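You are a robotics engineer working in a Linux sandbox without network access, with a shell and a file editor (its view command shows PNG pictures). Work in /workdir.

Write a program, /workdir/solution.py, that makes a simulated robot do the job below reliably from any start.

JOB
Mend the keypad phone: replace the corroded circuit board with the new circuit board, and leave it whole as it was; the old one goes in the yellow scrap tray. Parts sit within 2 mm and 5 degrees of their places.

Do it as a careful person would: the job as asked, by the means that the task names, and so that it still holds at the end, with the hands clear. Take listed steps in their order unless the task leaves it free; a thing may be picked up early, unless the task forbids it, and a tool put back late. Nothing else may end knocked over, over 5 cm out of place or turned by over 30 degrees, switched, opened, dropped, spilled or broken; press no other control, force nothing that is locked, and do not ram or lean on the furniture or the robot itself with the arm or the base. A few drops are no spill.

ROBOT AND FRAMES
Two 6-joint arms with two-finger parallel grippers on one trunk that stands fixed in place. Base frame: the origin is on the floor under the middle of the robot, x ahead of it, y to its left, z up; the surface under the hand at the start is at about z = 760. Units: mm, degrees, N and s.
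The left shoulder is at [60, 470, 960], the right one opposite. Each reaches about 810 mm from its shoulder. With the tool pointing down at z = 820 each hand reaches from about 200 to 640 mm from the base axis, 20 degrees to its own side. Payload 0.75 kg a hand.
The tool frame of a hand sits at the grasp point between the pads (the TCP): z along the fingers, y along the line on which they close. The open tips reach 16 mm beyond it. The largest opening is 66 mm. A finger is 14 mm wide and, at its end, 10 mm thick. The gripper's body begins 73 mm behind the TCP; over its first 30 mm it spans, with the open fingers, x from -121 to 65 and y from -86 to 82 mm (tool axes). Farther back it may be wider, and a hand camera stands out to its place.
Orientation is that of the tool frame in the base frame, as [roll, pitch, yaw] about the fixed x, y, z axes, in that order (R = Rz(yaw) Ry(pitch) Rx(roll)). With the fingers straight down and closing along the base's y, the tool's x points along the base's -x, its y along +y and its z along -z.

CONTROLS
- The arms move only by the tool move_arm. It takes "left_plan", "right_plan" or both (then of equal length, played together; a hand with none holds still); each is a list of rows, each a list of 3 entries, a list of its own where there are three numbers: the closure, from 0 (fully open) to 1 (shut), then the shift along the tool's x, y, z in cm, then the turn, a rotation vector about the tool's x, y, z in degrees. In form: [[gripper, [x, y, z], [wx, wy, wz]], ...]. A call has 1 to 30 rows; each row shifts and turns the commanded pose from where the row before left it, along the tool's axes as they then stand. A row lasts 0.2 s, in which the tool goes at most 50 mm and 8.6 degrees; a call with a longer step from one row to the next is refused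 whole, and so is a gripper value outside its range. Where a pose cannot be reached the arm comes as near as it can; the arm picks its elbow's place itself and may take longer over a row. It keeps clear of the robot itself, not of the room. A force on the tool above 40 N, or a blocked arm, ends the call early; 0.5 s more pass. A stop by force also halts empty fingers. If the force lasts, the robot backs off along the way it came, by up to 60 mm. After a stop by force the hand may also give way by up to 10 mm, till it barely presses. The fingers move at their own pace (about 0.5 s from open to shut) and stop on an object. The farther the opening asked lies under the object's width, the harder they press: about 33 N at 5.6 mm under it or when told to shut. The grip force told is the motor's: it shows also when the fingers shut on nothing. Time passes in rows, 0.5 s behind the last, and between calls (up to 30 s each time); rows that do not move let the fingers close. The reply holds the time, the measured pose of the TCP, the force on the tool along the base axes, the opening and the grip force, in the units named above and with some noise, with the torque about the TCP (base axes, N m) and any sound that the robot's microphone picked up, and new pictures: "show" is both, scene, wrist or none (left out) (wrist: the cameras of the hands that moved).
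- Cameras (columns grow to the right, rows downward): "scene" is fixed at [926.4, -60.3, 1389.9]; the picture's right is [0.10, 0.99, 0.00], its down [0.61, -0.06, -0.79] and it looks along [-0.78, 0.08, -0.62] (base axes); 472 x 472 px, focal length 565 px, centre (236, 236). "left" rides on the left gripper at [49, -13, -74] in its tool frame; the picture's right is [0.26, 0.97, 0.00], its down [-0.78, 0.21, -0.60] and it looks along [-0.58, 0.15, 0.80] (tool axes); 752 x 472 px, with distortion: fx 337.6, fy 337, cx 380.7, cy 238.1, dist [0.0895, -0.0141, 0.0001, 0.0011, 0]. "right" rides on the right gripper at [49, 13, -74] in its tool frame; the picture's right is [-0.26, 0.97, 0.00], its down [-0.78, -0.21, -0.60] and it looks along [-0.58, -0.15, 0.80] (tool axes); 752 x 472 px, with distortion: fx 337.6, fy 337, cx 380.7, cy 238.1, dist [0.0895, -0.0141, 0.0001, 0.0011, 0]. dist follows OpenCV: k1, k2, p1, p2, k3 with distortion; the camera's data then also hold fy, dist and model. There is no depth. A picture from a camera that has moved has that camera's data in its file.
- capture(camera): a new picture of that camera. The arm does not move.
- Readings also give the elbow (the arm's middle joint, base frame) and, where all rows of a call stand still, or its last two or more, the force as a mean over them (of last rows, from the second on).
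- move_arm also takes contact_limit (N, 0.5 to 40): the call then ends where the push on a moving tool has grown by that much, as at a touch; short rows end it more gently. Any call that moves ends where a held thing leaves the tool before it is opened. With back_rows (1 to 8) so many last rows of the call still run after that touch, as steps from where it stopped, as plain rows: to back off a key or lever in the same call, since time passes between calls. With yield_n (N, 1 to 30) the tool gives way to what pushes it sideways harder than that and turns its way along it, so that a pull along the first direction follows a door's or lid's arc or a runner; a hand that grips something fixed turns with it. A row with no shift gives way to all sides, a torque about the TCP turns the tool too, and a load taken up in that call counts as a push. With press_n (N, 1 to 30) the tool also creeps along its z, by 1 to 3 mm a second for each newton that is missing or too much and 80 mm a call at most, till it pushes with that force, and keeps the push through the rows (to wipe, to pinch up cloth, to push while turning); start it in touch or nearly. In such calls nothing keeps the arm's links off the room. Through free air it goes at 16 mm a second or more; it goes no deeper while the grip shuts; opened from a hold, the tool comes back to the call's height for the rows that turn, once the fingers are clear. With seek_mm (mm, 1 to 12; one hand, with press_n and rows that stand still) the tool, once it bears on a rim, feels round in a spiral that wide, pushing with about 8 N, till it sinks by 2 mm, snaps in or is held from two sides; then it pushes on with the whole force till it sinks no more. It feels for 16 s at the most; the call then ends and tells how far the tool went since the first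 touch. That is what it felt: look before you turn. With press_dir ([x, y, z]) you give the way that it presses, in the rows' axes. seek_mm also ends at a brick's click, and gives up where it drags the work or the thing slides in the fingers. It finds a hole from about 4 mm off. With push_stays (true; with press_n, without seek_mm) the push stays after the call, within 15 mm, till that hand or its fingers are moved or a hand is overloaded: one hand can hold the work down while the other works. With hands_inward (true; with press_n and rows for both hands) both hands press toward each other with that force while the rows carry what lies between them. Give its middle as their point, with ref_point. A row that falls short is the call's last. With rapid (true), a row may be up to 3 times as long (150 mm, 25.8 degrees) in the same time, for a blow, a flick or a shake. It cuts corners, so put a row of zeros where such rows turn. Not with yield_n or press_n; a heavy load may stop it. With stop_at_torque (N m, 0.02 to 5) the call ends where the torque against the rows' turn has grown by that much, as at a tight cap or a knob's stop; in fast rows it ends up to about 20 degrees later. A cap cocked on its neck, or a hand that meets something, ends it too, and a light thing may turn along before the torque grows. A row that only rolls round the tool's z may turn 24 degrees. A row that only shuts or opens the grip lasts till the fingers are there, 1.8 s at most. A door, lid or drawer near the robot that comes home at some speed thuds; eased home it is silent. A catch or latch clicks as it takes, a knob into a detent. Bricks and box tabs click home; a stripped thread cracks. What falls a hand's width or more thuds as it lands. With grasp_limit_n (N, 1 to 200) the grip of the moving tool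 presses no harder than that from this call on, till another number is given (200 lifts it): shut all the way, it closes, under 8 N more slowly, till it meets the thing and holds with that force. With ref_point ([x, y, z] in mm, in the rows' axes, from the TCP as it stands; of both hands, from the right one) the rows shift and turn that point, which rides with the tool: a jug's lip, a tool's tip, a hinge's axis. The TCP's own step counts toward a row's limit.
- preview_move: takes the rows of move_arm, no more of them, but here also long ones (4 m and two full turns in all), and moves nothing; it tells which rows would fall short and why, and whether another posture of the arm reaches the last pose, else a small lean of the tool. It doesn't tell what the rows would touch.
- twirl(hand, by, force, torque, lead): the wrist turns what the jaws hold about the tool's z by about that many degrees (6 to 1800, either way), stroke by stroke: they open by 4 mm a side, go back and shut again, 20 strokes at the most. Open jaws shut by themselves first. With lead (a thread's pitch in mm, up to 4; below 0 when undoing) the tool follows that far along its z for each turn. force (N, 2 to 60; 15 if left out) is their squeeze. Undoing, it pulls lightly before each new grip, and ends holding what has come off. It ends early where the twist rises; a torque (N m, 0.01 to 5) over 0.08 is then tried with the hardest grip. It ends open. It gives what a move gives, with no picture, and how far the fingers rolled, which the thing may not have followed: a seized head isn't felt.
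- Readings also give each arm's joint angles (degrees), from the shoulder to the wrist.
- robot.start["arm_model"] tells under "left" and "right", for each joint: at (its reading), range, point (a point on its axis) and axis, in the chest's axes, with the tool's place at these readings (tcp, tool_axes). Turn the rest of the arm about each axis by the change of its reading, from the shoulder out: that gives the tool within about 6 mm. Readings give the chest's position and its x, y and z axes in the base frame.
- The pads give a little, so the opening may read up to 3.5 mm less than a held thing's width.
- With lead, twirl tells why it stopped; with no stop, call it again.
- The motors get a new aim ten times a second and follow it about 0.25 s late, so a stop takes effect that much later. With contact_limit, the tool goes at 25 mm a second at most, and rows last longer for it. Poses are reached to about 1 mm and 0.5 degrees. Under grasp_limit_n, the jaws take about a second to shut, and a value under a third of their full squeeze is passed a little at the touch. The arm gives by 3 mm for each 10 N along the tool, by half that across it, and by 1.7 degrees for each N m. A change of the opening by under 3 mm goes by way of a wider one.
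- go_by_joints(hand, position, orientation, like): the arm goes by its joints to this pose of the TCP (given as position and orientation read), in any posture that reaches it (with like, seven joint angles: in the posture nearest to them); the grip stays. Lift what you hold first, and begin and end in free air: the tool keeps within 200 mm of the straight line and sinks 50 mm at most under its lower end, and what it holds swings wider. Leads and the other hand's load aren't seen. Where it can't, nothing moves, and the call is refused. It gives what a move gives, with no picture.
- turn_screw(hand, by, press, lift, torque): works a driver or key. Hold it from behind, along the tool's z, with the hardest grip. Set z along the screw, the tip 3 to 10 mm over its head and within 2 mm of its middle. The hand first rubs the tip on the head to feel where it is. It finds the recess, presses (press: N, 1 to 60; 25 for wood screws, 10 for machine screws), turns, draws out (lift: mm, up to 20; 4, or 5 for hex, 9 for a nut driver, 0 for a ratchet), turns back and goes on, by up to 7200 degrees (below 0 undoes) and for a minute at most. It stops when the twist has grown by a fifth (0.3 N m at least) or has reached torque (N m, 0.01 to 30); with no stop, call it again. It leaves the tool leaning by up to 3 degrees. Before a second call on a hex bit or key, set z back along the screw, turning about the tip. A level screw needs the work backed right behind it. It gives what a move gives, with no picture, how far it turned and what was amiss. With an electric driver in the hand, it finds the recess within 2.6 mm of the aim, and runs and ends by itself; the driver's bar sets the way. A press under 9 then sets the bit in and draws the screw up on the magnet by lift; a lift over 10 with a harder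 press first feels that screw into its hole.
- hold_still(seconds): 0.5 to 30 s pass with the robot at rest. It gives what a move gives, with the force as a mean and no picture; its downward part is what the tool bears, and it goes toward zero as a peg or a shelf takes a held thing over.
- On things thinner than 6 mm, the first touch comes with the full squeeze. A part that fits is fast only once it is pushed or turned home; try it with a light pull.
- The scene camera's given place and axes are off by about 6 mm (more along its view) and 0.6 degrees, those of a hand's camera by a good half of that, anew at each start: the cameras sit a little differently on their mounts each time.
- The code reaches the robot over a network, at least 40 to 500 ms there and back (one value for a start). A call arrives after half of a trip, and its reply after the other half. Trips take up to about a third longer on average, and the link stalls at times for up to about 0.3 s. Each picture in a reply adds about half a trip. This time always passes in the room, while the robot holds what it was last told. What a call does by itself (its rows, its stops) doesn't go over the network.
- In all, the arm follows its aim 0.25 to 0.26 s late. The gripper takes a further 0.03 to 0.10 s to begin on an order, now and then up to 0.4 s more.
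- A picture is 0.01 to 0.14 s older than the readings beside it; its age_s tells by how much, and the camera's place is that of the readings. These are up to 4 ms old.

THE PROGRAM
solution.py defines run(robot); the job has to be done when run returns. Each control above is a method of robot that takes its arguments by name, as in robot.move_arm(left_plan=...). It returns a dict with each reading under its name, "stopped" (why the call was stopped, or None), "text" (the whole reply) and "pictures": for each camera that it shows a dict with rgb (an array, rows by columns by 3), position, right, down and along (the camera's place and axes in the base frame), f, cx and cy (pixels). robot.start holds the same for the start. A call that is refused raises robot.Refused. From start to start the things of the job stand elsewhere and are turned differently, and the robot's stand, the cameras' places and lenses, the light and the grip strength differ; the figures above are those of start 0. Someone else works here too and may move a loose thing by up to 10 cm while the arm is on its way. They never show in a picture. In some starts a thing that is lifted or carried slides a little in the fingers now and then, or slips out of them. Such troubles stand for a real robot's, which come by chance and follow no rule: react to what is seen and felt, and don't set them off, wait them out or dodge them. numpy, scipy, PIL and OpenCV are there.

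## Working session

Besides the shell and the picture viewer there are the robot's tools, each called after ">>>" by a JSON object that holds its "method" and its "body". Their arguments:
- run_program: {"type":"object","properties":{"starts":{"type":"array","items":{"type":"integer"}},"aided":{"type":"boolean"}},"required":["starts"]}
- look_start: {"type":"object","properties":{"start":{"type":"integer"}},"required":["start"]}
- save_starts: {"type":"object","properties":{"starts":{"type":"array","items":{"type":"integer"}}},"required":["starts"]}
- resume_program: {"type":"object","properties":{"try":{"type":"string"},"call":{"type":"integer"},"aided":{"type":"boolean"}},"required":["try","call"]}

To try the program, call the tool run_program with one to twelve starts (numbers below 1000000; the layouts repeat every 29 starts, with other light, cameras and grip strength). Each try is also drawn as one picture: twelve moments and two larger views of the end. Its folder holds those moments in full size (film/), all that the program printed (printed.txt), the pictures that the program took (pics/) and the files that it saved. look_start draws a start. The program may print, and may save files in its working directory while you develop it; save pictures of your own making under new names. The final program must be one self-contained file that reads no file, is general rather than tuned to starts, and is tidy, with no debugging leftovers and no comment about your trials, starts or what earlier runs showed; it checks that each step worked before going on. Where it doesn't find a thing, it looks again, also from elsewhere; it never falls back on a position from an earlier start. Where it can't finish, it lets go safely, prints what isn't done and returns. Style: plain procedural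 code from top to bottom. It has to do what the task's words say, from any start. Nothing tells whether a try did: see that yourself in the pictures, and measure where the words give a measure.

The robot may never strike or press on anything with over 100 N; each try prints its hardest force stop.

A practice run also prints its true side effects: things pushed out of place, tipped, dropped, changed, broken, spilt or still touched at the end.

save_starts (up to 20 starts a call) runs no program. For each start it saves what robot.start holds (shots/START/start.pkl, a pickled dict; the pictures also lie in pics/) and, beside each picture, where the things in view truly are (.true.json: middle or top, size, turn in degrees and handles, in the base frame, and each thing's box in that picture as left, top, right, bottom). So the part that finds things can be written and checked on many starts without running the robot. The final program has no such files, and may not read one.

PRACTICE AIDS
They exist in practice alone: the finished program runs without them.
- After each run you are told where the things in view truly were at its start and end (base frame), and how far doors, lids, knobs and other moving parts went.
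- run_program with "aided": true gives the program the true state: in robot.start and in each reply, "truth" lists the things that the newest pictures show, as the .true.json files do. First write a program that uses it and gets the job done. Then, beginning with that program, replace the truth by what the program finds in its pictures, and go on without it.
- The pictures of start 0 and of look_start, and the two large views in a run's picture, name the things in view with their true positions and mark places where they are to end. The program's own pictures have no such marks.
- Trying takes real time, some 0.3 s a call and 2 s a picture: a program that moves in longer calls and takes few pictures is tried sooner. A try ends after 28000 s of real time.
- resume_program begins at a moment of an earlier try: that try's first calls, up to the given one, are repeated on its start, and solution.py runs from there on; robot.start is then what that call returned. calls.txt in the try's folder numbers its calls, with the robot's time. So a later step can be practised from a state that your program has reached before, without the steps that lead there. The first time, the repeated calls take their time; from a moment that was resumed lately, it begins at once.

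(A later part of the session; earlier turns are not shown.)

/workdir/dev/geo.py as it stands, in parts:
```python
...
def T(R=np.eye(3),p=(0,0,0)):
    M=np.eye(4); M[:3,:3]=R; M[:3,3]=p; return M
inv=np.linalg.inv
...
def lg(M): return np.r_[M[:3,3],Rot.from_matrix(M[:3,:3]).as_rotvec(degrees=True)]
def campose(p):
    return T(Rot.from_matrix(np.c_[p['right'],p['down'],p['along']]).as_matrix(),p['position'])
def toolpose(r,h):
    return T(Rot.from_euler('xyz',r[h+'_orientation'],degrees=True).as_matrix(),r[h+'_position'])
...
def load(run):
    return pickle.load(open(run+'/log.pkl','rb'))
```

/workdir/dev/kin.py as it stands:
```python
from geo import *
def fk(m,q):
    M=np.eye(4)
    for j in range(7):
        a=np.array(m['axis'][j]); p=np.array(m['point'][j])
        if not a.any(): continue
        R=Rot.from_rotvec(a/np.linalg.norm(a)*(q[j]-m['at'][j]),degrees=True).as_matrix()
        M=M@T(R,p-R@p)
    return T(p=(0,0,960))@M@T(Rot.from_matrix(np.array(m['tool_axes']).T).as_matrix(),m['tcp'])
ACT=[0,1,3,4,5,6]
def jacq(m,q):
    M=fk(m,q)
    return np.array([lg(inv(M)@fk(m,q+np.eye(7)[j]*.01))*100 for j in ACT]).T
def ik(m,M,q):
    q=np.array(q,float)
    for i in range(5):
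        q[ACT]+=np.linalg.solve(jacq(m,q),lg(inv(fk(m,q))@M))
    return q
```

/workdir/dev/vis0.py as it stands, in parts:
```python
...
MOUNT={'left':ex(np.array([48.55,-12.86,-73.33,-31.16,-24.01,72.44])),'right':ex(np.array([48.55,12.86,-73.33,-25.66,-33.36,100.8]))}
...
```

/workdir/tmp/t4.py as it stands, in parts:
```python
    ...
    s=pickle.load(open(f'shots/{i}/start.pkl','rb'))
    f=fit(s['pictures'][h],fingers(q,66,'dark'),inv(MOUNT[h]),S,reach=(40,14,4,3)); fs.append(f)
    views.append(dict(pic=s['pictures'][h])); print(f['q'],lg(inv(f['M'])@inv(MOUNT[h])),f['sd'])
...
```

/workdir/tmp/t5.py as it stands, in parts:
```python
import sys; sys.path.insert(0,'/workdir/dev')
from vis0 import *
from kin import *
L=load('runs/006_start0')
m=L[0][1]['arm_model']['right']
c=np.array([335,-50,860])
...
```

```bash
cd /workdir; cat > tmp/t6.py <<'EOF'
import sys; sys.path.insert(0,'/workdir/dev')
from vis0 import *
from kin import *
L=load('runs/006_start0')
m=L[0][1]['arm_model']['right']
print(m)
keys=set()
for i,(tag,r) in enumerate(L[2:]):
    new=set(r.keys())-keys
    if new: print(i,new); keys|=new
    if r['stopped']: print(i,r['stopped'])
for i in (55,56,57,58): print(L[i][1]['text'].replace('\n',' | ')[230:]); print(L[i][1]['time'])
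for run in ('004','006'):
  L=load(f'runs/{run}_start0')
  for tag,r in L:
    if 'right' in r['pictures']:
        F=fk(m,np.array(r['right_joint angles']))
        print('cam-fk',lg(inv(F)@campose(r['pictures']['right'])@inv(MOUNT['right'])),'tool-fk',lg(inv(F)@toolpose(r,'right')),r['pictures']['right']['age_s'])
EOF
python3 tmp/t6.py
```

```text
{'at': [49.85, 5.8, 0.0, 74.53, 0.01, 100.32, 49.69], 'range': [[-175.0, 175.0], [-104.0, 70.0], [0.0, 0.0], [2.0, 178.0], [-175.0, 175.0], [-105.0, 126.0], [-175.0, 175.0]], 'point': [[60.0, -470.0, -48.0], [60.0, -470.0, 0.0], [60.0, -470.0, 0.0], [117.7, -401.6, 292.5], [244.8, -250.8, 326.1], [308.4, -175.5, 342.9], [307.6, -176.4, 238.1]], 'axis': [[0.0, 0.0, 1.0], [-0.7644, 0.6447, 0.0], [0.0, 0.0, 0.0], [-0.7644, 0.6447, 0.0], [0.6356, 0.7535, 0.1681], [-0.7644, 0.6447, 0.0001], [-0.0073, -0.0084, -0.9999]], 'slides': [False, False, False, False, False, False, False], 'tcp': [307.0, -177.2, 143.2], 'tool_axes': [[-1.0, -0.0021, 0.0065], [-0.0021, 1.0, -0.0084], [-0.0065, -0.0084, -0.9999]]}
0 {'time', 'left_ft_force', 'left_opening', 'right_position', 'left_elbow', 'left_joint angles', 'right_wrist_torque', 'left_gripper_force', 'chest position', 'right_joint angles', 'left_orientation', 'stopped', 'text', 'right_ft_force', 'right_orientation', 'left_position', 'pictures', 'right_gripper_force', 'chest axes', 'left_wrist_torque', 'right_opening', "right joints allow a turn about the tool's z of", 'right_elbow'}
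1 {'right_mean force', 'left_mean force'}
es: [35.1, -12.3, 0.0, 105.0, 0.4, 86.9, 35.0] | left_elbow: [54.8, 472.8, 1264.8] | right_position: [335.4, -51.6, 864.2] | right_orientation: [-177.5, 0.3, 180.0] | right_ft_force: [-2.7, -4.3, -0.3] | right_wrist_torque: [0.08, 0.0, 0.02] | right_opening: 65.9 | right_gripper_force: 0.2 | right_joint angles: [57.3, 36.5, 0.0, 73.5, -1.7, 72.0, 57.8] | right_elbow: [181.5, -279.9, 1166.5] | right joints allow a turn about the tool's z of: [110.0, -230.0] | chest position: [-0.8, 0.6, 959.9] | chest axes: [[1.0, 0.0, 0.0], [0.0, 1.0, 0.0], [0.0, 0.0, 1.0]]
81.2
les: [35.1, -12.3, 0.0, 105.0, 0.4, 86.9, 35.0] | left_elbow: [54.8, 472.8, 1264.8] | right_position: [336.6, -51.4, 863.3] | right_orientation: [-176.2, 0.2, -180.0] | right_ft_force: [-3.3, -4.0, -0.4] | right_wrist_torque: [0.09, -0.04, 0.01] | right_opening: 65.9 | right_gripper_force: 0.1 | right_joint angles: [57.6, 37.4, 0.0, 71.9, -2.3, 73.8, 58.2] | right_elbow: [181.8, -276.7, 1159.6] | right joints allow a turn about the tool's z of: [110.0, -230.0] | chest position: [-0.8, 0.6, 959.9] | chest axes: [[1.0, 0.0, 0.0], [0.0, 1.0, 0.0], [0.0, 0.0, 1.0]]
82.5
gles: [35.1, -12.3, 0.0, 105.0, 0.4, 86.9, 35.0] | left_elbow: [54.8, 472.8, 1264.8] | right_position: [336.6, -47.9, 866.6] | right_orientation: [-176.4, 0.3, -180.0] | right_ft_force: [-1.2, -3.4, -0.8] | right_wrist_torque: [0.08, -0.07, 0.02] | right_opening: 65.9 | right_gripper_force: 0.0 | right_joint angles: [57.6, 37.5, 0.0, 71.2, -2.2, 74.0, 58.2] | right_elbow: [181.8, -276.7, 1159.6] | right joints allow a turn about the tool's z of: [110.0, -230.0] | chest position: [-0.8, 0.6, 959.9] | chest axes: [[1.0, 0.0, 0.0], [0.0, 1.0, 0.0], [0.0, 0.0, 1.0]]
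84.9
gles: [35.1, -12.3, 0.0, 105.0, 0.4, 86.9, 35.0] | left_elbow: [54.8, 472.8, 1264.8] | right_position: [334.6, -46.3, 862.6] | right_orientation: [-177.2, 0.4, 179.8] | right_ft_force: [1.8, 2.3, 0.4] | right_wrist_torque: [-0.05, -0.01, 0.0] | right_opening: 65.9 | right_gripper_force: 0.1 | right_joint angles: [57.6, 37.5, 0.0, 71.9, -1.7, 72.9, 58.1] | right_elbow: [181.8, -276.7, 1159.6] | right joints allow a turn about the tool's z of: [110.0, -230.0] | chest position: [-0.8, 0.6, 959.9] | chest axes: [[1.0, 0.0, 0.0], [0.0, 1.0, 0.0], [0.0, 0.0, 1.0]]
86.1
cam-fk [-1.08 -0.81  0.22  0.03  0.08  0.08] tool-fk [ 0.16 -0.2   0.66  0.05  0.17  0.06] 0.033
cam-fk [ 0.06 -1.2   0.17 -0.05  0.06  0.05] tool-fk [ 0.39  0.53  0.14  0.03 -0.01  0.07] 0.045
cam-fk [-1.52 -0.13 -0.11  0.07 -0.05  0.15] tool-fk [ 0.23 -0.99 -0.3  -0.01  0.05  0.09] 0.038
cam-fk [-0.44  0.07 -0.54  0.04  0.02  0.03] tool-fk [-0.07  1.34 -0.27 -0.01  0.04 -0.  ] 0.028
cam-fk [ 0.96 -0.09  0.44  0.02  0.01 -0.11] tool-fk [ 0.29  0.88 -0.43  0.01  0.11 -0.05] 0.032
cam-fk [ 1.   -0.18  0.04  0.1   0.01 -0.02] tool-fk [ 1.2  -0.64 -0.2   0.12  0.02  0.01] 0.026
cam-fk [ 1.59 -0.75 -1.88 -0.04 -0.03  0.01] tool-fk [-0.89 -0.17  0.31 -0.19  0.04 -0.06] 0.03
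cam-fk [-0.34  0.16  0.25 -0.04 -0.02  0.02] tool-fk [-0.12 -0.19  0.33 -0.04 -0.12  0.09] 0.048
cam-fk [-1.08 -0.81  0.22  0.03  0.08  0.08] tool-fk [ 0.16 -0.2   0.66  0.05  0.17  0.06] 0.033
cam-fk [-0.18 -0.58  0.82  0.06 -0.    0.01] tool-fk [ 0.3   1.16 -0.17 -0.06  0.1   0.03] 0.038
cam-fk [-0.67 -1.53  1.25  0.04 -0.04  0.06] tool-fk [-0.74 -1.48  0.15  0.01  0.13  0.03] 0.041
cam-fk [-0.63 -1.88 -0.68  0.1   0.1  -0.09] tool-fk [ 0.23  1.05  0.66  0.01  0.   -0.04] 0.043
cam-fk [-1.6  -0.01 -0.51 -0.11 -0.15 -0.11] tool-fk [-0.06  0.23 -0.28 -0.22  0.01 -0.03] 0.04
cam-fk [-0.66 -0.46 -0.44 -0.03 -0.03 -0.05] tool-fk [ 0.16 -0.15 -0.53  0.03  0.    0.06] 0.022
cam-fk [-1.26 -1.31 -1.4  -0.1  -0.05  0.11] tool-fk [-0.75 -0.04 -0.79 -0.06  0.01  0.08] 0.032
cam-fk [-0.04 -0.96 -0.   -0.04  0.03  0.03] tool-fk [-0.28 -0.15 -0.2   0.03  0.03 -0.16] 0.041
cam-fk [-0.13 -1.37  0.15  0.03 -0.04  0.06] tool-fk [-1.1  -1.05  0.57  0.02  0.07  0.07] 0.029
cam-fk [-0.32 -0.93 -0.76 -0.    0.04 -0.02] tool-fk [ 0.24  0.41 -0.54  0.13  0.01  0.07] 0.015
cam-fk [-1.69  0.05  1.03 -0.06 -0.12  0.04] tool-fk [ 0.37  0.03 -0.42 -0.02 -0.01  0.09] 0.037
cam-fk [ 0.24 -0.15  0.66  0.08  0.03  0.04] tool-fk [ 0.5   0.85 -0.59  0.11  0.05 -0.01] 0.034
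```

```bash
cd /workdir; cat > tmp/t6.py <<'EOF'
import sys; sys.path.insert(0,'/workdir/dev')
from vis0 import *
from kin import *
for run,h in (('006','right'),('005','left')):
  L=load(f'runs/{run}_start0')
  t=[r['time'] for _,r in L]
  print(' '.join(f"{i+1}:{d:.1f}{'P' if L[i+1][1]['pictures'] else ''}" for i,d in enumerate(np.diff(t))))
L=load(f'runs/006_start0'); h='right'
m=L[0][1]['arm_model']['right']
for i in list(range(2,22))+list(range(44,68)):
    tag,r=L[i]; q=np.array(r[h+'_joint angles']); qc=ik(m,T(tag[2],tag[1]),q)
    M=fk(m,q); J=jacq(m,q); 
    w=np.r_[M[:3,:3].T@np.array(r[h+'_ft_force'])/1000,M[:3,:3].T@np.array(r[h+'_wrist_torque'])*np.pi/180]
    tau=J.T@w*180/np.pi
    print(i,(qc-q)[ACT].round(1),tau.round(2))
EOF
python3 tmp/t6.py
```

```text
1:2.2 2:2.5P 3:3.2 4:11.1 5:1.2 6:1.2 7:1.2 8:1.2 9:1.1P 10:1.5 11:1.2 12:1.3 13:1.2 14:1.2 15:1.2 16:1.1 17:1.2 18:1.2 19:1.2P 20:1.4 21:1.2 22:1.3 23:1.2 24:1.1 25:1.3P 26:1.4 27:1.2 28:1.2 29:1.1 30:1.2 31:1.2 32:1.1 33:1.3 34:1.1 35:1.2P 36:1.4 37:1.2 38:1.2 39:1.2 40:1.2 41:1.1P 42:1.5 43:1.2 44:1.1 45:1.2 46:1.2 47:1.2 48:1.2 49:1.2 50:1.2 51:1.2P 52:1.4 53:1.2 54:1.3 55:1.1 56:1.3P 57:2.4 58:1.2 59:1.2 60:1.2 61:1.2 62:1.2 63:1.2 64:1.2P 65:1.4 66:1.3 67:1.2 68:1.2 69:1.2P 70:1.4 71:1.2 72:1.2 73:1.2 74:1.1 75:1.2 76:1.2 77:1.3P 78:1.4
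1:1.8 2:2.7P 3:3.3 4:1.8 5:1.2 6:1.2 7:1.1 8:1.2P 9:1.5 10:1.2 11:1.2 12:1.4 13:1.3 14:1.2 15:1.2 16:1.2 17:1.4 18:1.3P 19:1.4 20:1.1 21:1.2 22:1.3 23:1.2 24:1.2P 25:1.4 26:1.2 27:1.2 28:1.2 29:1.3 30:1.2 31:1.2 32:1.3 33:1.2 34:1.2P 35:1.4 36:1.4 37:1.2 38:1.1 39:1.2 40:1.2P 41:2.5 42:1.2 43:1.2 44:1.2 45:1.2 46:1.2 47:1.1 48:1.2 49:1.2 50:1.1P 51:1.5 52:1.1 53:1.2 54:1.2 55:1.2P 56:1.4 57:1.2 58:1.2 59:1.2 60:1.3 61:1.2 62:1.2 63:1.2P 64:1.3 65:1.2 66:1.2 67:1.2 68:1.2P 69:1.6 70:1.3 71:1.2 72:1.2 73:1.2 74:1.2 75:1.2 76:1.4P 77:1.4 78:1.2 79:1.3 80:1.3 81:1.2P 82:1.4 83:1.2 84:1.2 85:1.2 86:1.2 87:1.2 88:1.1 89:1.2P 90:1.5 91:1.5 92:1.4 93:1.4
2 [ 0.4  0.8 -0.6  0.2 -0.3  0.3] [-0.11  0.43  1.35  0.02  0.91  0.03]
3 [ 0.3  0.7 -0.4  0.2 -0.3  0.3] [ 0.12 -0.23  0.68  0.09  0.68  0.01]
4 [ 0.2  0.5 -0.1  0.2 -0.3  0.3] [-0.08 -0.17  0.61 -0.01  0.57  0.  ]
5 [ 0.4  0.   0.6  0.2 -0.5  0.4] [-0.2  -0.34 -0.72 -0.08 -0.37 -0.03]
6 [ 0.3 -0.4  0.4  0.2 -0.4  0.3] [-0.19 -0.81 -1.14 -0.05 -0.49 -0.04]
7 [ 0.2 -0.8  0.4  0.2 -0.4  0.2] [-0.19 -0.56 -1.26 -0.08 -0.68 -0.02]
8 [ 0.2 -1.1  0.6  0.2 -0.5  0.2] [-0.11  0.09 -0.97 -0.04 -0.7  -0.01]
9 [ 0.2 -1.5  0.7  0.2 -0.5  0.3] [-0.08 -0.17 -1.12 -0.03 -0.73 -0.01]
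10 [-0.1 -1.1  0.   0.2 -0.2 -0.2] [0.55 0.98 0.59 0.24 0.01 0.01]
11 [-0.1 -0.7 -0.4  0.2 -0.  -0.1] [0.16 0.89 0.98 0.06 0.29 0.01]
12 [-0.1 -0.3 -0.2  0.2 -0.1 -0.2] [ 0.    0.75  0.91 -0.    0.31 -0.02]
13 [-0.1  0.1 -0.   0.3 -0.2 -0.2] [0.22 0.35 1.36 0.09 0.87 0.  ]
14 [-0.2  0.5 -0.1  0.3 -0.1 -0.3] [-0.15  0.13  1.13 -0.06  0.78 -0.01]
15 [-0.2  0.4 -0.1  0.3 -0.1 -0.3] [ 0.31  0.25  1.38  0.12  0.92 -0.01]
16 [-0.3  0.2  0.2  0.3 -0.1 -0.3] [ 0.53  0.44  1.14  0.16  0.67 -0.01]
17 [-0.3  0.3  0.1  0.3 -0.1 -0.4] [0.51 0.42 1.55 0.19 1.02 0.02]
18 [-0.2  0.3  0.   0.3 -0.1 -0.4] [ 0.31 -0.33  1.09  0.14  0.98  0.  ]
19 [-0.1  0.1  0.3  0.3 -0.1 -0.2] [ 0.32  0.97  1.64  0.09  0.84 -0.01]
20 [ 0.2 -2.1  1.   0.3 -0.6  0.2] [ 0.28  0.05 -1.17  0.08 -0.92 -0.01]
21 [-0.1 -2.1  0.9  0.3 -0.6 -0.1] [-0.53 -0.01 -1.26 -0.15 -0.94  0.03]
44 [ 0.1 -1.2 -0.4  0.3  0.1 -0.1] [-0.2   0.79  0.73 -0.04  0.19  0.01]
45 [ 0.1 -1.5 -0.5  0.3  0.1 -0.1] [0.37 1.08 0.71 0.15 0.02 0.02]
46 [ 0.1 -1.8 -0.6  0.3  0.2 -0.1] [ 0.41  0.69  0.15  0.2  -0.22  0.01]
47 [ 0.1 -1.8 -0.5  0.3  0.1 -0.1] [-0.12  0.52  0.2  -0.   -0.14  0.04]
48 [ 0.1 -1.8 -0.5  0.3  0.1 -0.1] [-0.44  0.4   0.36 -0.16  0.06 -0.03]
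49 [ 0.1 -1.9 -0.5  0.3  0.1 -0.1] [-0.13  0.69  0.18 -0.04 -0.23  0.03]
50 [ 0.1 -2.  -0.1  0.3 -0.2 -0.1] [-0.09  1.    0.55 -0.04 -0.05 -0.01]
51 [ 0.1 -2.1 -0.2  0.3  0.  -0.1] [-0.15  1.26  0.63 -0.05 -0.12  0.  ]
52 [-0.  -0.5  0.5  0.3 -0.5 -0.1] [ 0.05 -0.04 -0.5  -0.02 -0.34 -0.  ]
53 [-0.   0.  -0.6  0.3  0.3  0. ] [ 0.15  1.18  1.59  0.06  0.69 -0.04]
54 [ 0.2  0.6 -0.4 -0.2  0.2  0.3] [-0.4   0.35  1.41 -0.1   0.91  0.01]
55 [ 0.1  0.8 -0.7  0.   0.5  0.1] [-0.03  0.57  1.55  0.04  0.94 -0.02]
56 [ 0.   0.5 -0.1  0.1 -0.   0.1] [ 0.29  0.6   1.55  0.15  0.92 -0.01]
57 [-0.2 -0.2  1.6  0.5 -1.5 -0.3] [-0.41  0.63  1.15 -0.16  0.59 -0.02]
58 [-0.4 -0.8  2.   0.6 -1.7 -0.6] [-0.13 -0.45 -0.94 -0.1  -0.54  0.  ]
59 [-0.3 -1.4  2.1  0.6 -1.7 -0.7] [ 0.1  -0.26 -0.94  0.06 -0.59  0.05]
60 [-0.1 -1.9  2.1  0.3 -1.7 -0.4] [-0.27 -0.01 -1.09 -0.15 -0.83 -0.01]
61 [-0.2 -2.2  2.   0.2 -1.7 -0.4] [ 0.2   0.19 -1.28  0.06 -1.03 -0.04]
62 [-0.3 -2.   2.   0.7 -1.8 -0.7] [-0.08 -0.11 -1.23 -0.02 -0.85  0.02]
63 [-0.3 -2.2  2.4  0.6 -2.2 -0.7] [ 0.17 -0.07 -1.27  0.04 -0.92  0.  ]
64 [-0.3 -2.2  2.5  0.5 -2.3 -0.7] [-0.09 -0.19 -1.37 -0.   -0.92  0.02]
65 [ 0.2  0.2  1.2 -0.1 -1.2  0.1] [-0.27  0.4   1.26 -0.11  0.76 -0.01]
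66 [ 0.1  0.2  1.5  0.1 -1.6  0.2] [-0.06  0.37  1.36 -0.02  0.88  0.  ]
67 [ 0.1  0.2  1.7  0.1 -1.8  0.2] [ 0.3  -0.45 -0.06  0.08  0.22 -0.02]
```

```bash
cd /workdir; cat > dev/p0_head.py <<'EOF'
import cv2
import numpy as np
from numpy.linalg import inv, norm
from scipy.ndimage import gaussian_filter1d, maximum_filter1d
from scipy.spatial import ConvexHull

TABLE = 760.0
TIP = 16.0
OPEN = 66.0


class Trouble(Exception):
    """A step did not work."""


# ---------------------------------------------------------------- poses (4 x 4, mm and degrees)

def pose(x=0.0, y=0.0, z=0.0, rx=0.0, ry=0.0, rz=0.0):
    m = np.eye(4)
    m[:3, :3] = cv2.Rodrigues(np.radians([rx, ry, rz]))[0]
    m[:3, 3] = x, y, z
    return m


def unpose(m):
    r = m[:3, :3]
    axis = np.array([r[2, 1] - r[1, 2], r[0, 2] - r[2, 0], r[1, 0] - r[0, 1]]) / 2
    cos = (np.trace(r) - 1) / 2
    if cos < -0.9:
        return np.r_[m[:3, 3], np.degrees(cv2.Rodrigues(np.ascontiguousarray(r))[0].ravel())]
    return np.r_[m[:3, 3], axis * np.degrees(np.arctan2(norm(axis), cos)) / max(norm(axis), 1e-12)]


def apply(m, points):
    return np.asarray(points, float) @ m[:3, :3].T + m[:3, 3]


def heading(m):
    return np.degrees(np.arctan2(m[1, 0], m[0, 0]))


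def slope(m):
    return np.degrees(np.arccos(np.clip(m[2, 2], -1, 1)))


def wrap(angle):
    return (angle + 180) % 360 - 180


def shifted(m, x=0.0, y=0.0, z=0.0):
    return pose(x, y, z) @ m


def between(a, b, share):
    return a @ pose(*(unpose(inv(a) @ b) * share))


DOWN = pose(ry=180)
EOF
cat > dev/p1_arm.py <<'EOF'


# ---------------------------------------------------------------- arms

JOINTS = [0, 1, 3, 4, 5, 6]
MOUNT = {'left': pose(48.55, -12.86, -73.33, -31.16, -24.01, 72.44),
         'right': pose(48.55, 12.86, -73.33, -25.66, -33.36, 100.8)}
SAG = np.array([0, -0.8, 0.2, 0, -0.2, 0])
STICTION = np.array([0.2, 1.25, 0.5, 0.3, 0.25, 0.35])


def make_arm(robot, hand):
    start, model = robot.start, robot.start['arm_model'][hand]
    chest = pose(*start['chest position'])
    chest[:3, :3] = np.array(start['chest axes']).T
    tool = pose(*model['tcp'])
    tool[:3, :3] = model['tool_axes']
    u, _, vt = np.linalg.svd(tool[:3, :3].T)
    tool[:3, :3] = u @ vt
    axes = np.array(model['axis'])[JOINTS] @ chest[:3, :3].T
    q = np.array(start[hand + '_joint angles'])[JOINTS]
    return dict(robot=robot, hand=hand, side=1 if hand == 'left' else -1, reading=start,
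                axes=axes / norm(axes, axis=1)[:, None], points=apply(chest, np.array(model['point'])[JOINTS]),
                at=np.array(model['at'])[JOINTS], range=np.array(model['range'])[JOINTS], tool=chest @ tool,
                q=q, aim=q.copy(), offset=np.zeros(6), grip=0.0, mount=MOUNT[hand],
                stiction=STICTION.copy(), doubt=np.array([np.diag([0.3, 0.3 * s]) ** 2 for s in STICTION]))


def forward(arm, q):
    """The tool's pose at these joint angles, and its change per degree of each joint."""
    m, axes, points = np.eye(4), [], []
    for axis, point, angle in zip(arm['axes'], arm['points'], q - arm['at']):
        axes.append(m[:3, :3] @ axis)
        points.append(apply(m, point))
        turn = pose(0, 0, 0, *(axis * angle))
        turn[:3, 3] = point - turn[:3, :3] @ point
        m = m @ turn
    m = m @ arm['tool']
    return m, np.c_[np.radians(np.cross(axes, m[:3, 3] - np.array(points))), axes].T


def inverse(arm, goal, q, least_bend=12.0):
    """Joint angles near q for a pose, or None if it is out of reach."""
    q = q.copy()
    for _ in range(40):
        m, jac = forward(arm, q)
        error = np.r_[goal[:3, 3] - m[:3, 3], m[:3, :3] @ unpose(inv(m) @ goal)[3:]]
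        if norm(error) < 0.005:
            inside = (q > arm['range'][:, 0] + 4).all() and (q < arm['range'][:, 1] - 4).all()
            return q if inside and q[2] > least_bend else None
        step = np.linalg.solve(jac.T @ jac + 1e-4 * np.eye(6), jac.T @ error)
        q += step * min(1, 15 / np.abs(step).max())
        q[2] = max(q[2], 3)
    return None


def tool(arm):
    """Best estimate of where the tool truly is."""
    return forward(arm, arm['q'] + arm['offset'])[0]


def opening(arm):
    return arm['reading'][arm['hand'] + '_opening']


def force(arm):
    reading, hand = arm['reading'], arm['hand']
    return np.array(reading.get(hand + '_mean force', reading[hand + '_ft_force']))


def take_reading(arm, reading):
    arm['reading'] = reading
    arm['q'] = np.array(reading[arm['hand'] + '_joint angles'])[JOINTS]
    return reading


def send(arm, aims, show=False, **options):
    """Send joint aims as rows of tool steps."""
    rows, last = [], forward(arm, arm['aim'])[0]
    for aim in aims:
        goal = forward(arm, aim)[0]
        step = unpose(inv(last) @ goal)
        count = int(max(norm(step[:3]) / 48, norm(step[3:]) / 8.3)) + 1
        for k in range(count):
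            step = unpose(inv(last) @ goal) / (count - k)
            rows.append([arm['grip'], (step[:3] / 10).tolist(), step[3:].tolist()])
            last = last @ pose(*step)
    arm['aim'] = aims[-1].copy()
    for k in range(0, len(rows), 30):
        picture = 'wrist' if show and k + 30 >= len(rows) else 'none'
        plan = {arm['hand'] + '_plan': rows[k:k + 30]}
        reading = take_reading(arm, arm['robot'].move_arm(show=picture, **plan, **options))
        if reading['stopped']:
            arm['aim'] = arm['q'] + SAG
            arm['doubt'][:, 0, 0] += arm['stiction'] ** 2
            break
    return reading


def learn(arm, before, way):
    """Update each joint's aim and dead band from where the joint came to rest."""
    travel = np.abs(arm['q'] - before)
    for j in range(6):
        doubt = arm['doubt'][j]
        doubt += np.diag([0.1 + 0.01 * travel.max(), 0.01 + 0.002 * travel.max()]) ** 2
        lag = arm['aim'][j] - arm['q'][j] - SAG[j]
        if way[j] == 0 or travel[j] < 0.05 and abs(lag) < arm['stiction'][j]:
            continue
        h = np.array([1.0, way[j]])
        gain = doubt @ h / (h @ doubt @ h + 0.1 ** 2)
        change = gain * (lag - way[j] * arm['stiction'][j])
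        arm['aim'][j] -= change[0]
        arm['stiction'][j] = np.clip(arm['stiction'][j] + change[1], 0.2 * STICTION[j], 2.5 * STICTION[j])
        doubt -= np.outer(gain, h @ doubt)


def move(arm, *goals, pace=30.0, show=False, free=True, **options):
    """Go through the goals in straight lines, leading each joint by its dead band."""
    before, last = arm['q'].copy(), tool(arm)
    path = [arm['q'] + arm['offset']]
    for goal in goals:
        step = unpose(inv(last) @ goal)
        count = int(max(norm(step[:3]) / pace, norm(step[3:]) / min(7.0, pace / 3))) + 1
        for k in range(1, count + 1):
            path.append(inverse(arm, between(last, goal, k / count), path[-1]))
            if path[-1] is None:
                raise Trouble('the %s hand cannot reach %s' % (arm['hand'], goal[:3, 3].round()))
        last = goal
    path = np.array(path) - arm['offset']
    way = np.zeros(6)
    lead = np.clip(arm['aim'] - arm['q'] - SAG, -arm['stiction'], arm['stiction'])
    aims = []
    for k in range(1, len(path)):
        ahead = path[min(k + 2, len(path) - 1)] - path[k - 1]
        way = np.where(np.abs(ahead) > 0.05, np.sign(ahead), way)
        lead = np.where(way != 0, way * arm['stiction'], lead)
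        if k == 1:
            aims.append(path[0] + SAG + lead)
        aims.append(path[k] + SAG + lead)
    reading = send(arm, aims + aims[-1:], show, **options)
    if free and not reading['stopped']:
        learn(arm, before, way)
    return reading
EOF
cat > dev/p2_fit.py <<'EOF'


# ---------------------------------------------------------------- fitting solids to a picture's edges

COLOURS = dict(table=(135, 80, 76), plate=(190, 190, 190), plate_side=(125, 120, 118), blue=(95, 115, 170),
               blue_side=(65, 78, 118), dark=(58, 56, 54), black=(25, 25, 28), green=(75, 160, 100),
               shield=(225, 225, 222), steel=(175, 175, 182), sky=(120, 175, 235), yellow=(225, 185, 50), hidden=(0, 0, 0))
PAINT = {name: k for k, name in enumerate(COLOURS)}
RGB = np.array(list(COLOURS.values()), float)
CHANNELS = np.array([[0.58, 0.58, 0.58], [1.6, -1.6, 0], [-0.9, -0.9, 1.8]])


def rect(x0, x1, y0, y1, radius=0.0):
    corners = [(x1 - radius, y0 + radius), (x1 - radius, y1 - radius), (x0 + radius, y1 - radius), (x0 + radius, y0 + radius)]
    if not radius:
        return np.array(corners, float)
    arcs = np.radians(90 * np.arange(-1, 3)[:, None] + np.linspace(0, 90, 5))
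    return np.vstack([np.c_[x + radius * np.cos(a), y + radius * np.sin(a)] for (x, y), a in zip(corners, arcs)])


def disc(x, y, radius):
    angles = np.arange(10) * np.pi / 5
    return np.c_[x + radius * np.cos(angles), y + radius * np.sin(angles)]


def edge(a, b, spacing=2.5):
    """Points along a line, each with the line's direction."""
    count = max(1, round(norm(b - a) / spacing))
    return np.c_[a + np.outer((np.arange(count) + 0.5) / count, b - a), np.tile((b - a) / norm(b - a), (count, 1))]


def prism(outline, z0, z1, top, side=None, edges=True):
    """A convex solid: its planes, their paints and points on its edges."""
    ends = np.roll(outline, -1, 0)
    normals = (ends - outline)[:, ::-1] * [1, -1] / norm(ends - outline, axis=1)[:, None]
    walls = np.c_[normals, np.zeros(len(outline)), (normals * outline).sum(1)]
    levels = [z1, z0] if z1 - z0 > 0.5 else [z1]
    points = np.vstack([edge(np.r_[a, z], np.r_[b, z]) for a, b in zip(outline, ends) for z in levels])
    return dict(planes=np.vstack([[0, 0, 1, z1], [0, 0, -1, -z0], walls]), edges=points if edges else points[:0],
                paints=np.array([PAINT[top]] + [PAINT[side or top]] * (len(outline) + 1)))


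def fingers(gap, paint='hidden'):
    solids = []
    for side in (-1, 1):
        flip, out = np.array([1, side, 1]), np.array([0, gap / 2, 0])
        tip = (np.array([[8, 0, 16.6], [8, 0.8, 16.6], [-2.15, 0.8, 16.6], [-2.15, 0, 16.6]]) + out) * flip
        root = (np.array([[17.4, 4.2, -29.7], [17.4, 21.2, -29.7], [-18.1, 21.2, -29.7], [-18.1, 4.2, -29.7]]) + out) * flip
        planes = np.unique(ConvexHull(np.vstack([tip, tip + 1.8 * (root - tip)])).equations.round(6), axis=0) * [1, 1, 1, -1]
        points = np.vstack([edge(tip[0], tip[3], 1.0), edge(tip[1], tip[1] + 0.8 * (root[1] - tip[1]), 1.4),
                            edge(tip[3], tip[3] + 1.2 * (root[3] - tip[3]), 1.4)])
        solids.append(dict(planes=planes, paints=np.full(len(planes), PAINT[paint]), edges=points))
    return solids


def project(pic, points):
    x, y = points[..., 0] / points[..., 2], points[..., 1] / points[..., 2]
    k1, k2, p1, p2, k3 = pic.get('dist', np.zeros(5))
    r2 = x * x + y * y
    radial = 1 + r2 * (k1 + r2 * (k2 + r2 * k3))
    u = pic['f'] * (x * radial + 2 * p1 * x * y + p2 * (r2 + 2 * x * x)) + pic['cx'] - 0.5
    v = pic.get('fy', pic['f']) * (y * radial + p1 * (r2 + 2 * y * y) + 2 * p2 * x * y) + pic['cy'] - 0.5
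    return np.stack([u, v], -1)


def rays(pic, pixels):
    lens = np.array([[pic['f'], 0, pic['cx'] - 0.5], [0, pic.get('fy', pic['f']), pic['cy'] - 0.5], [0, 0, 1]])
    flat = cv2.undistortPoints(np.asarray(pixels, float).reshape(-1, 1, 2), lens, np.array(pic.get('dist', np.zeros(5)), float))
    return np.c_[flat.reshape(-1, 2), np.ones(len(flat))]


def cast(bodies, directions):
    """Depth and paint of the first solid that each camera ray meets."""
    depth, paint = np.full(len(directions), 1e9), np.zeros(len(directions), int)
    for solids, seen in bodies:
        origin, local = inv(seen)[:3, 3], directions @ seen[:3, :3]
        for solid in solids:
            normals = solid['planes'][:, :3]
            rate = local @ normals.T
            rate[np.abs(rate) < 1e-9] = 1e-9
            reach = (solid['planes'][:, 3] - normals @ origin) / rate
            entry = np.where(rate < 0, reach, -1e9)
            near = entry.max(1)
            hit = (near < np.where(rate > 0, reach, 1e9).min(1)) & (near > 0) & (near < depth)
            depth[hit], paint[hit] = near[hit], solid['paints'][entry[hit].argmax(1)]
    return depth, paint


def visible_edges(pic, solids, seen, others):
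    """Edge points that show a change of colour: index, place, pixel, normal and that change."""
    edges = np.vstack([solid['edges'] for solid in solids])
    points = apply(seen, edges[:, :3])
    index = np.flatnonzero((points[:, 2] > 15) & (norm(points[:, :2], axis=1) < 1.5 * points[:, 2]))
    pixels = project(pic, points[index])
    inside = ((pixels > 4) & (pixels < np.array(pic['rgb'].shape[1::-1]) - 5)).all(1)
    index, pixels = index[inside], pixels[inside]
    if len(index) == 0:
        return index, edges[index, :3], pixels, pixels, edges[index, :3]
    along = project(pic, points[index] + 0.1 * edges[index, 3:] @ seen[:3, :3].T) - pixels
    normals = along[:, ::-1] * [-1, 1] / (norm(along, axis=1)[:, None] + 1e-12)
    probes = np.vstack([pixels + gap * normals for gap in (-2.2, -0.3, 0.3, 2.2)])
    depth, paint = (a.reshape(4, -1) for a in cast([(solids, seen)] + list(others), rays(pic, probes)))
    keep = ((np.abs(depth[1:3].min(0) - points[index, 2]) < 1.5) & (paint != PAINT['hidden']).all(0)
            & (paint[0] == paint[1]) & (paint[1] != paint[2]) & (paint[2] == paint[3]))
    return index[keep], edges[index[keep], :3], pixels[keep], normals[keep], (RGB[paint[2]] - RGB[paint[1]])[keep]


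def edge_strength(pic, pixels, normals, change, reach):
    """How strongly the picture changes in the expected way, in half pixels along each normal."""
    steps = np.arange(-reach - 3, reach + 3.01, 0.5)
    image, profile = pic['rgb'].astype(np.float32), 0
    for aside in (-1.5, 0, 1.5):
        at = (pixels[:, None] + steps[:, None] * normals[:, None] + aside * (normals[:, ::-1] * [1, -1])[:, None]).astype(np.float32)
        profile = profile + cv2.remap(image, at[..., 0], at[..., 1], cv2.INTER_LINEAR, borderMode=cv2.BORDER_REPLICATE) / 3
    gradient = 2 * gaussian_filter1d(profile @ CHANNELS.T, 1.6, axis=1, order=1)[:, 6:-6]
    expected = change @ CHANNELS.T
    strength = (gradient * (expected / norm(expected, axis=1)[:, None])[:, None]).sum(2).clip(0)
    return steps[6:-6], strength * (strength / (norm(gradient, axis=2) + 1e-6)) ** 2


def nearest_peaks(steps, strength, centre, width):
    peak = (strength >= maximum_filter1d(strength, 3, axis=1)) & (strength > 2.0)
    peak[:, [0, -1]] = False
    score = peak * np.sqrt(strength) * np.exp(-0.5 * ((steps - centre[:, None]) / width) ** 2)
    k = score.argmax(1).clip(1, len(steps) - 2)
    a, b, c = (strength[np.arange(len(k)), k + d] for d in (-1, 0, 1))
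    return steps[k] + (0.25 * (a - c) / np.minimum(a - 2 * b + c, -1e-6)).clip(-0.5, 0.5), score.max(1) > 1e-3


def fit(pic, solids, guess, spread, others=(), pivot=np.eye(4), reaches=(24, 8, 4, 3)):
    """Fit a body's pose in the camera's frame; spread is the doubt of the guess along and about the pivot's axes."""
    random, seen, prior = np.random.default_rng(0), guess, np.array(spread, float) ** -2
    for reach in reaches:
        index, points, pixels, normals, change = visible_edges(pic, solids, seen, others)
        if len(points) < 12:
            return dict(seen=guess, share=0.0, count=0, doubt=np.array(spread, float))
        steps, strength = edge_strength(pic, pixels, normals, change, reach)
        nudged = [project(pic, apply(seen @ pivot @ pose(*d) @ inv(pivot), points)) for d in 0.01 * np.eye(6)]
        jac = 100 * ((np.array(nudged) - pixels) * normals).sum(2).T
        moved, step = unpose(inv(guess @ pivot) @ seen @ pivot), np.zeros(6)
        if reach > 5:
            ridges = strength.clip(0, 12) / 12 * (strength >= maximum_filter1d(strength, 5, axis=1))
            cloud = inv(np.diag(prior) + jac.T @ jac / len(jac) / (reach / 2) ** 2)
            for blur in np.geomspace(reach / 5, 1, 5):
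                reward = np.pad((5 * blur * gaussian_filter1d(ridges, 2 * blur, axis=1)).clip(0, 1), ((0, 0), (1, 1)))
                tries = random.multivariate_normal(step, cloud, 1200)
                cells = np.rint(2 * (tries @ jac.T + reach) + 1).astype(int).clip(0, len(steps) + 1)
                score = reward[np.arange(len(jac)), cells].mean(1) - 0.005 * (tries + moved) ** 2 @ prior
                best = tries[np.argsort(-score)[:30]]
                step, cloud = best.mean(0), 1.5 * np.cov(best.T) + 0.05 * cloud
        for width in (2.0, 1.5, 1.0, 1.0):
            found, ok = nearest_peaks(steps, strength, jac @ step, width)
            weight = ok * (1 - ((found - jac @ step) / (2 * width)) ** 2).clip(0) ** 2 / 4
            information = (jac.T * weight) @ jac + np.diag(prior)
            step = np.linalg.solve(information, (jac.T * weight) @ found - prior * moved)
        seen = seen @ pivot @ pose(*step) @ inv(pivot)
    good = ok & (np.abs(found - jac @ step) < 1.2)
    return dict(seen=seen, share=good.mean(), count=good.sum(), doubt=np.sqrt(np.diag(inv(information))),
                dbg=dict(idx=index, P=points, uv=pixels + normals * found[:, None], nrm=normals, good=good, ok=ok, e=found - jac @ step))
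EOF
cat > dev/dbg.py <<'EOF'


import pickle
np.set_printoptions(precision=2, suppress=True, linewidth=200)
LOG = []
def keep(arm, tag='', **extra):
    LOG.append(dict(tag=tag, hand=arm['hand'], reading=arm['reading'], tool=tool(arm), mount=arm['mount'].copy(), offset=arm['offset'].copy(), aim=arm['aim'].copy(), stiction=arm['stiction'].copy(), **extra))
def dump():
    pickle.dump(LOG, open('log.pkl', 'wb'))
EOF
cat > dev/x1.py <<'EOF'


def stack():
    return [prism(rect(-74.7,74.7,-47.6,47.6),0,10.7,'plate','plate_side'),
      prism(rect(-59.5,59.5,-26.5,26.5,7.3),32.8,42,'blue','blue_side'),
      prism(rect(-59,59,-26,26,7),26.2,32.8,'dark'),
      prism(rect(-59,59,-26,26,7),21,26.2,'blue','blue_side'),
      prism(rect(37.9,47.5,-4.9,4.9),42,42.01,'black'),
      prism(rect(-69.7,-59,-16.8,16.8),10.7,21.7,'dark'),
      prism(disc(-64.9,10,2.8),21.7,22,'steel'),
      prism(disc(-64.9,-10,2.8),21.7,22,'steel')]

def calibrate(arm):
    pic = arm['reading']['pictures'][arm['hand']]
    m = MOUNT[arm['hand']]
    best = max((fit(pic, fingers(opening(arm), 'dark'), inv(m @ pose(z=d)), [2.5, 2.5, 4, .3, .3, .3], pivot=m, reaches=(30, 10, 4, 3)) for d in (-8, 0, 8)), key=lambda f: f['count'])
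    arm['mount'] = inv(best['seen'])
    print('mount', unpose(inv(m) @ arm['mount']), best['share'])

def relocate(arm, holder, solids, spread=(5, 5, 5, 3, 3, 3), reaches=(24, 8, 4, 3), others=()):
    pic = arm['reading']['pictures'][arm['hand']]
    t = tool(arm)
    f = fit(pic, solids, inv(t @ arm['mount']) @ holder, spread, [(fingers(opening(arm)), inv(arm['mount']))] + list(others), pivot=inv(holder) @ t, reaches=reaches)
    true = holder @ inv(arm['mount'] @ f['seen'])
    arm['offset'] = inverse(arm, true, arm['q'] + arm['offset'], 3) - arm['q']
    return f

def err(arm, goal):
    t = tool(arm)
    return np.r_[t[:3, 3] - goal[:3, 3], unpose(t @ inv(goal))[3:]]
EOF
cat > dev/e3.py <<'EOF'

def run(robot):
    arms = {h: make_arm(robot, h) for h in ('left', 'right')}
    c = [t for t in robot.start['truth'] if t['name'] == 'keypad phone holder'][0]['centre']
    holder = pose(c[0], c[1], TABLE)
    arm, other = (arms['left'], arms['right']) if c[1] > 0 else (arms['right'], arms['left'])
    for a in (arm, other): calibrate(a)
    move(other, pose(280, 330 * other['side'], 1050) @ DOWN)
    goal = holder @ pose(-20, 0, 130) @ DOWN
    move(arm, goal, show=True)
    S = stack()
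    f = relocate(arm, holder, S, (8, 8, 8, 4, 4, 4), (50, 20, 8, 4, 3)); keep(arm, 'first')
    print('first', err(arm, goal), f['share'], arm['offset'])
    rng = np.random.default_rng(1)
    for k in range(8):
        goal = holder @ pose(*(rng.uniform(-1, 1, 3) * [6, 6, 10] + [-10, 0, 80])) @ DOWN
        for it in range(3):
            move(arm, goal, pace=6, show=True)
            e0 = err(arm, goal)
            f = relocate(arm, holder, S); keep(arm, 'servo')
            print(k, it, 'read', e0.round(1), 'seen', err(arm, goal).round(1), round(f['share'], 2), 'off', arm['offset'].round(1), 'st', arm['stiction'].round(1), arm['reading']['time'])
    dump()
EOF
cat dev/p0_head.py dev/p1_arm.py dev/p2_fit.py dev/dbg.py dev/x1.py dev/e3.py > solution.py
```

```text
(no output)
```

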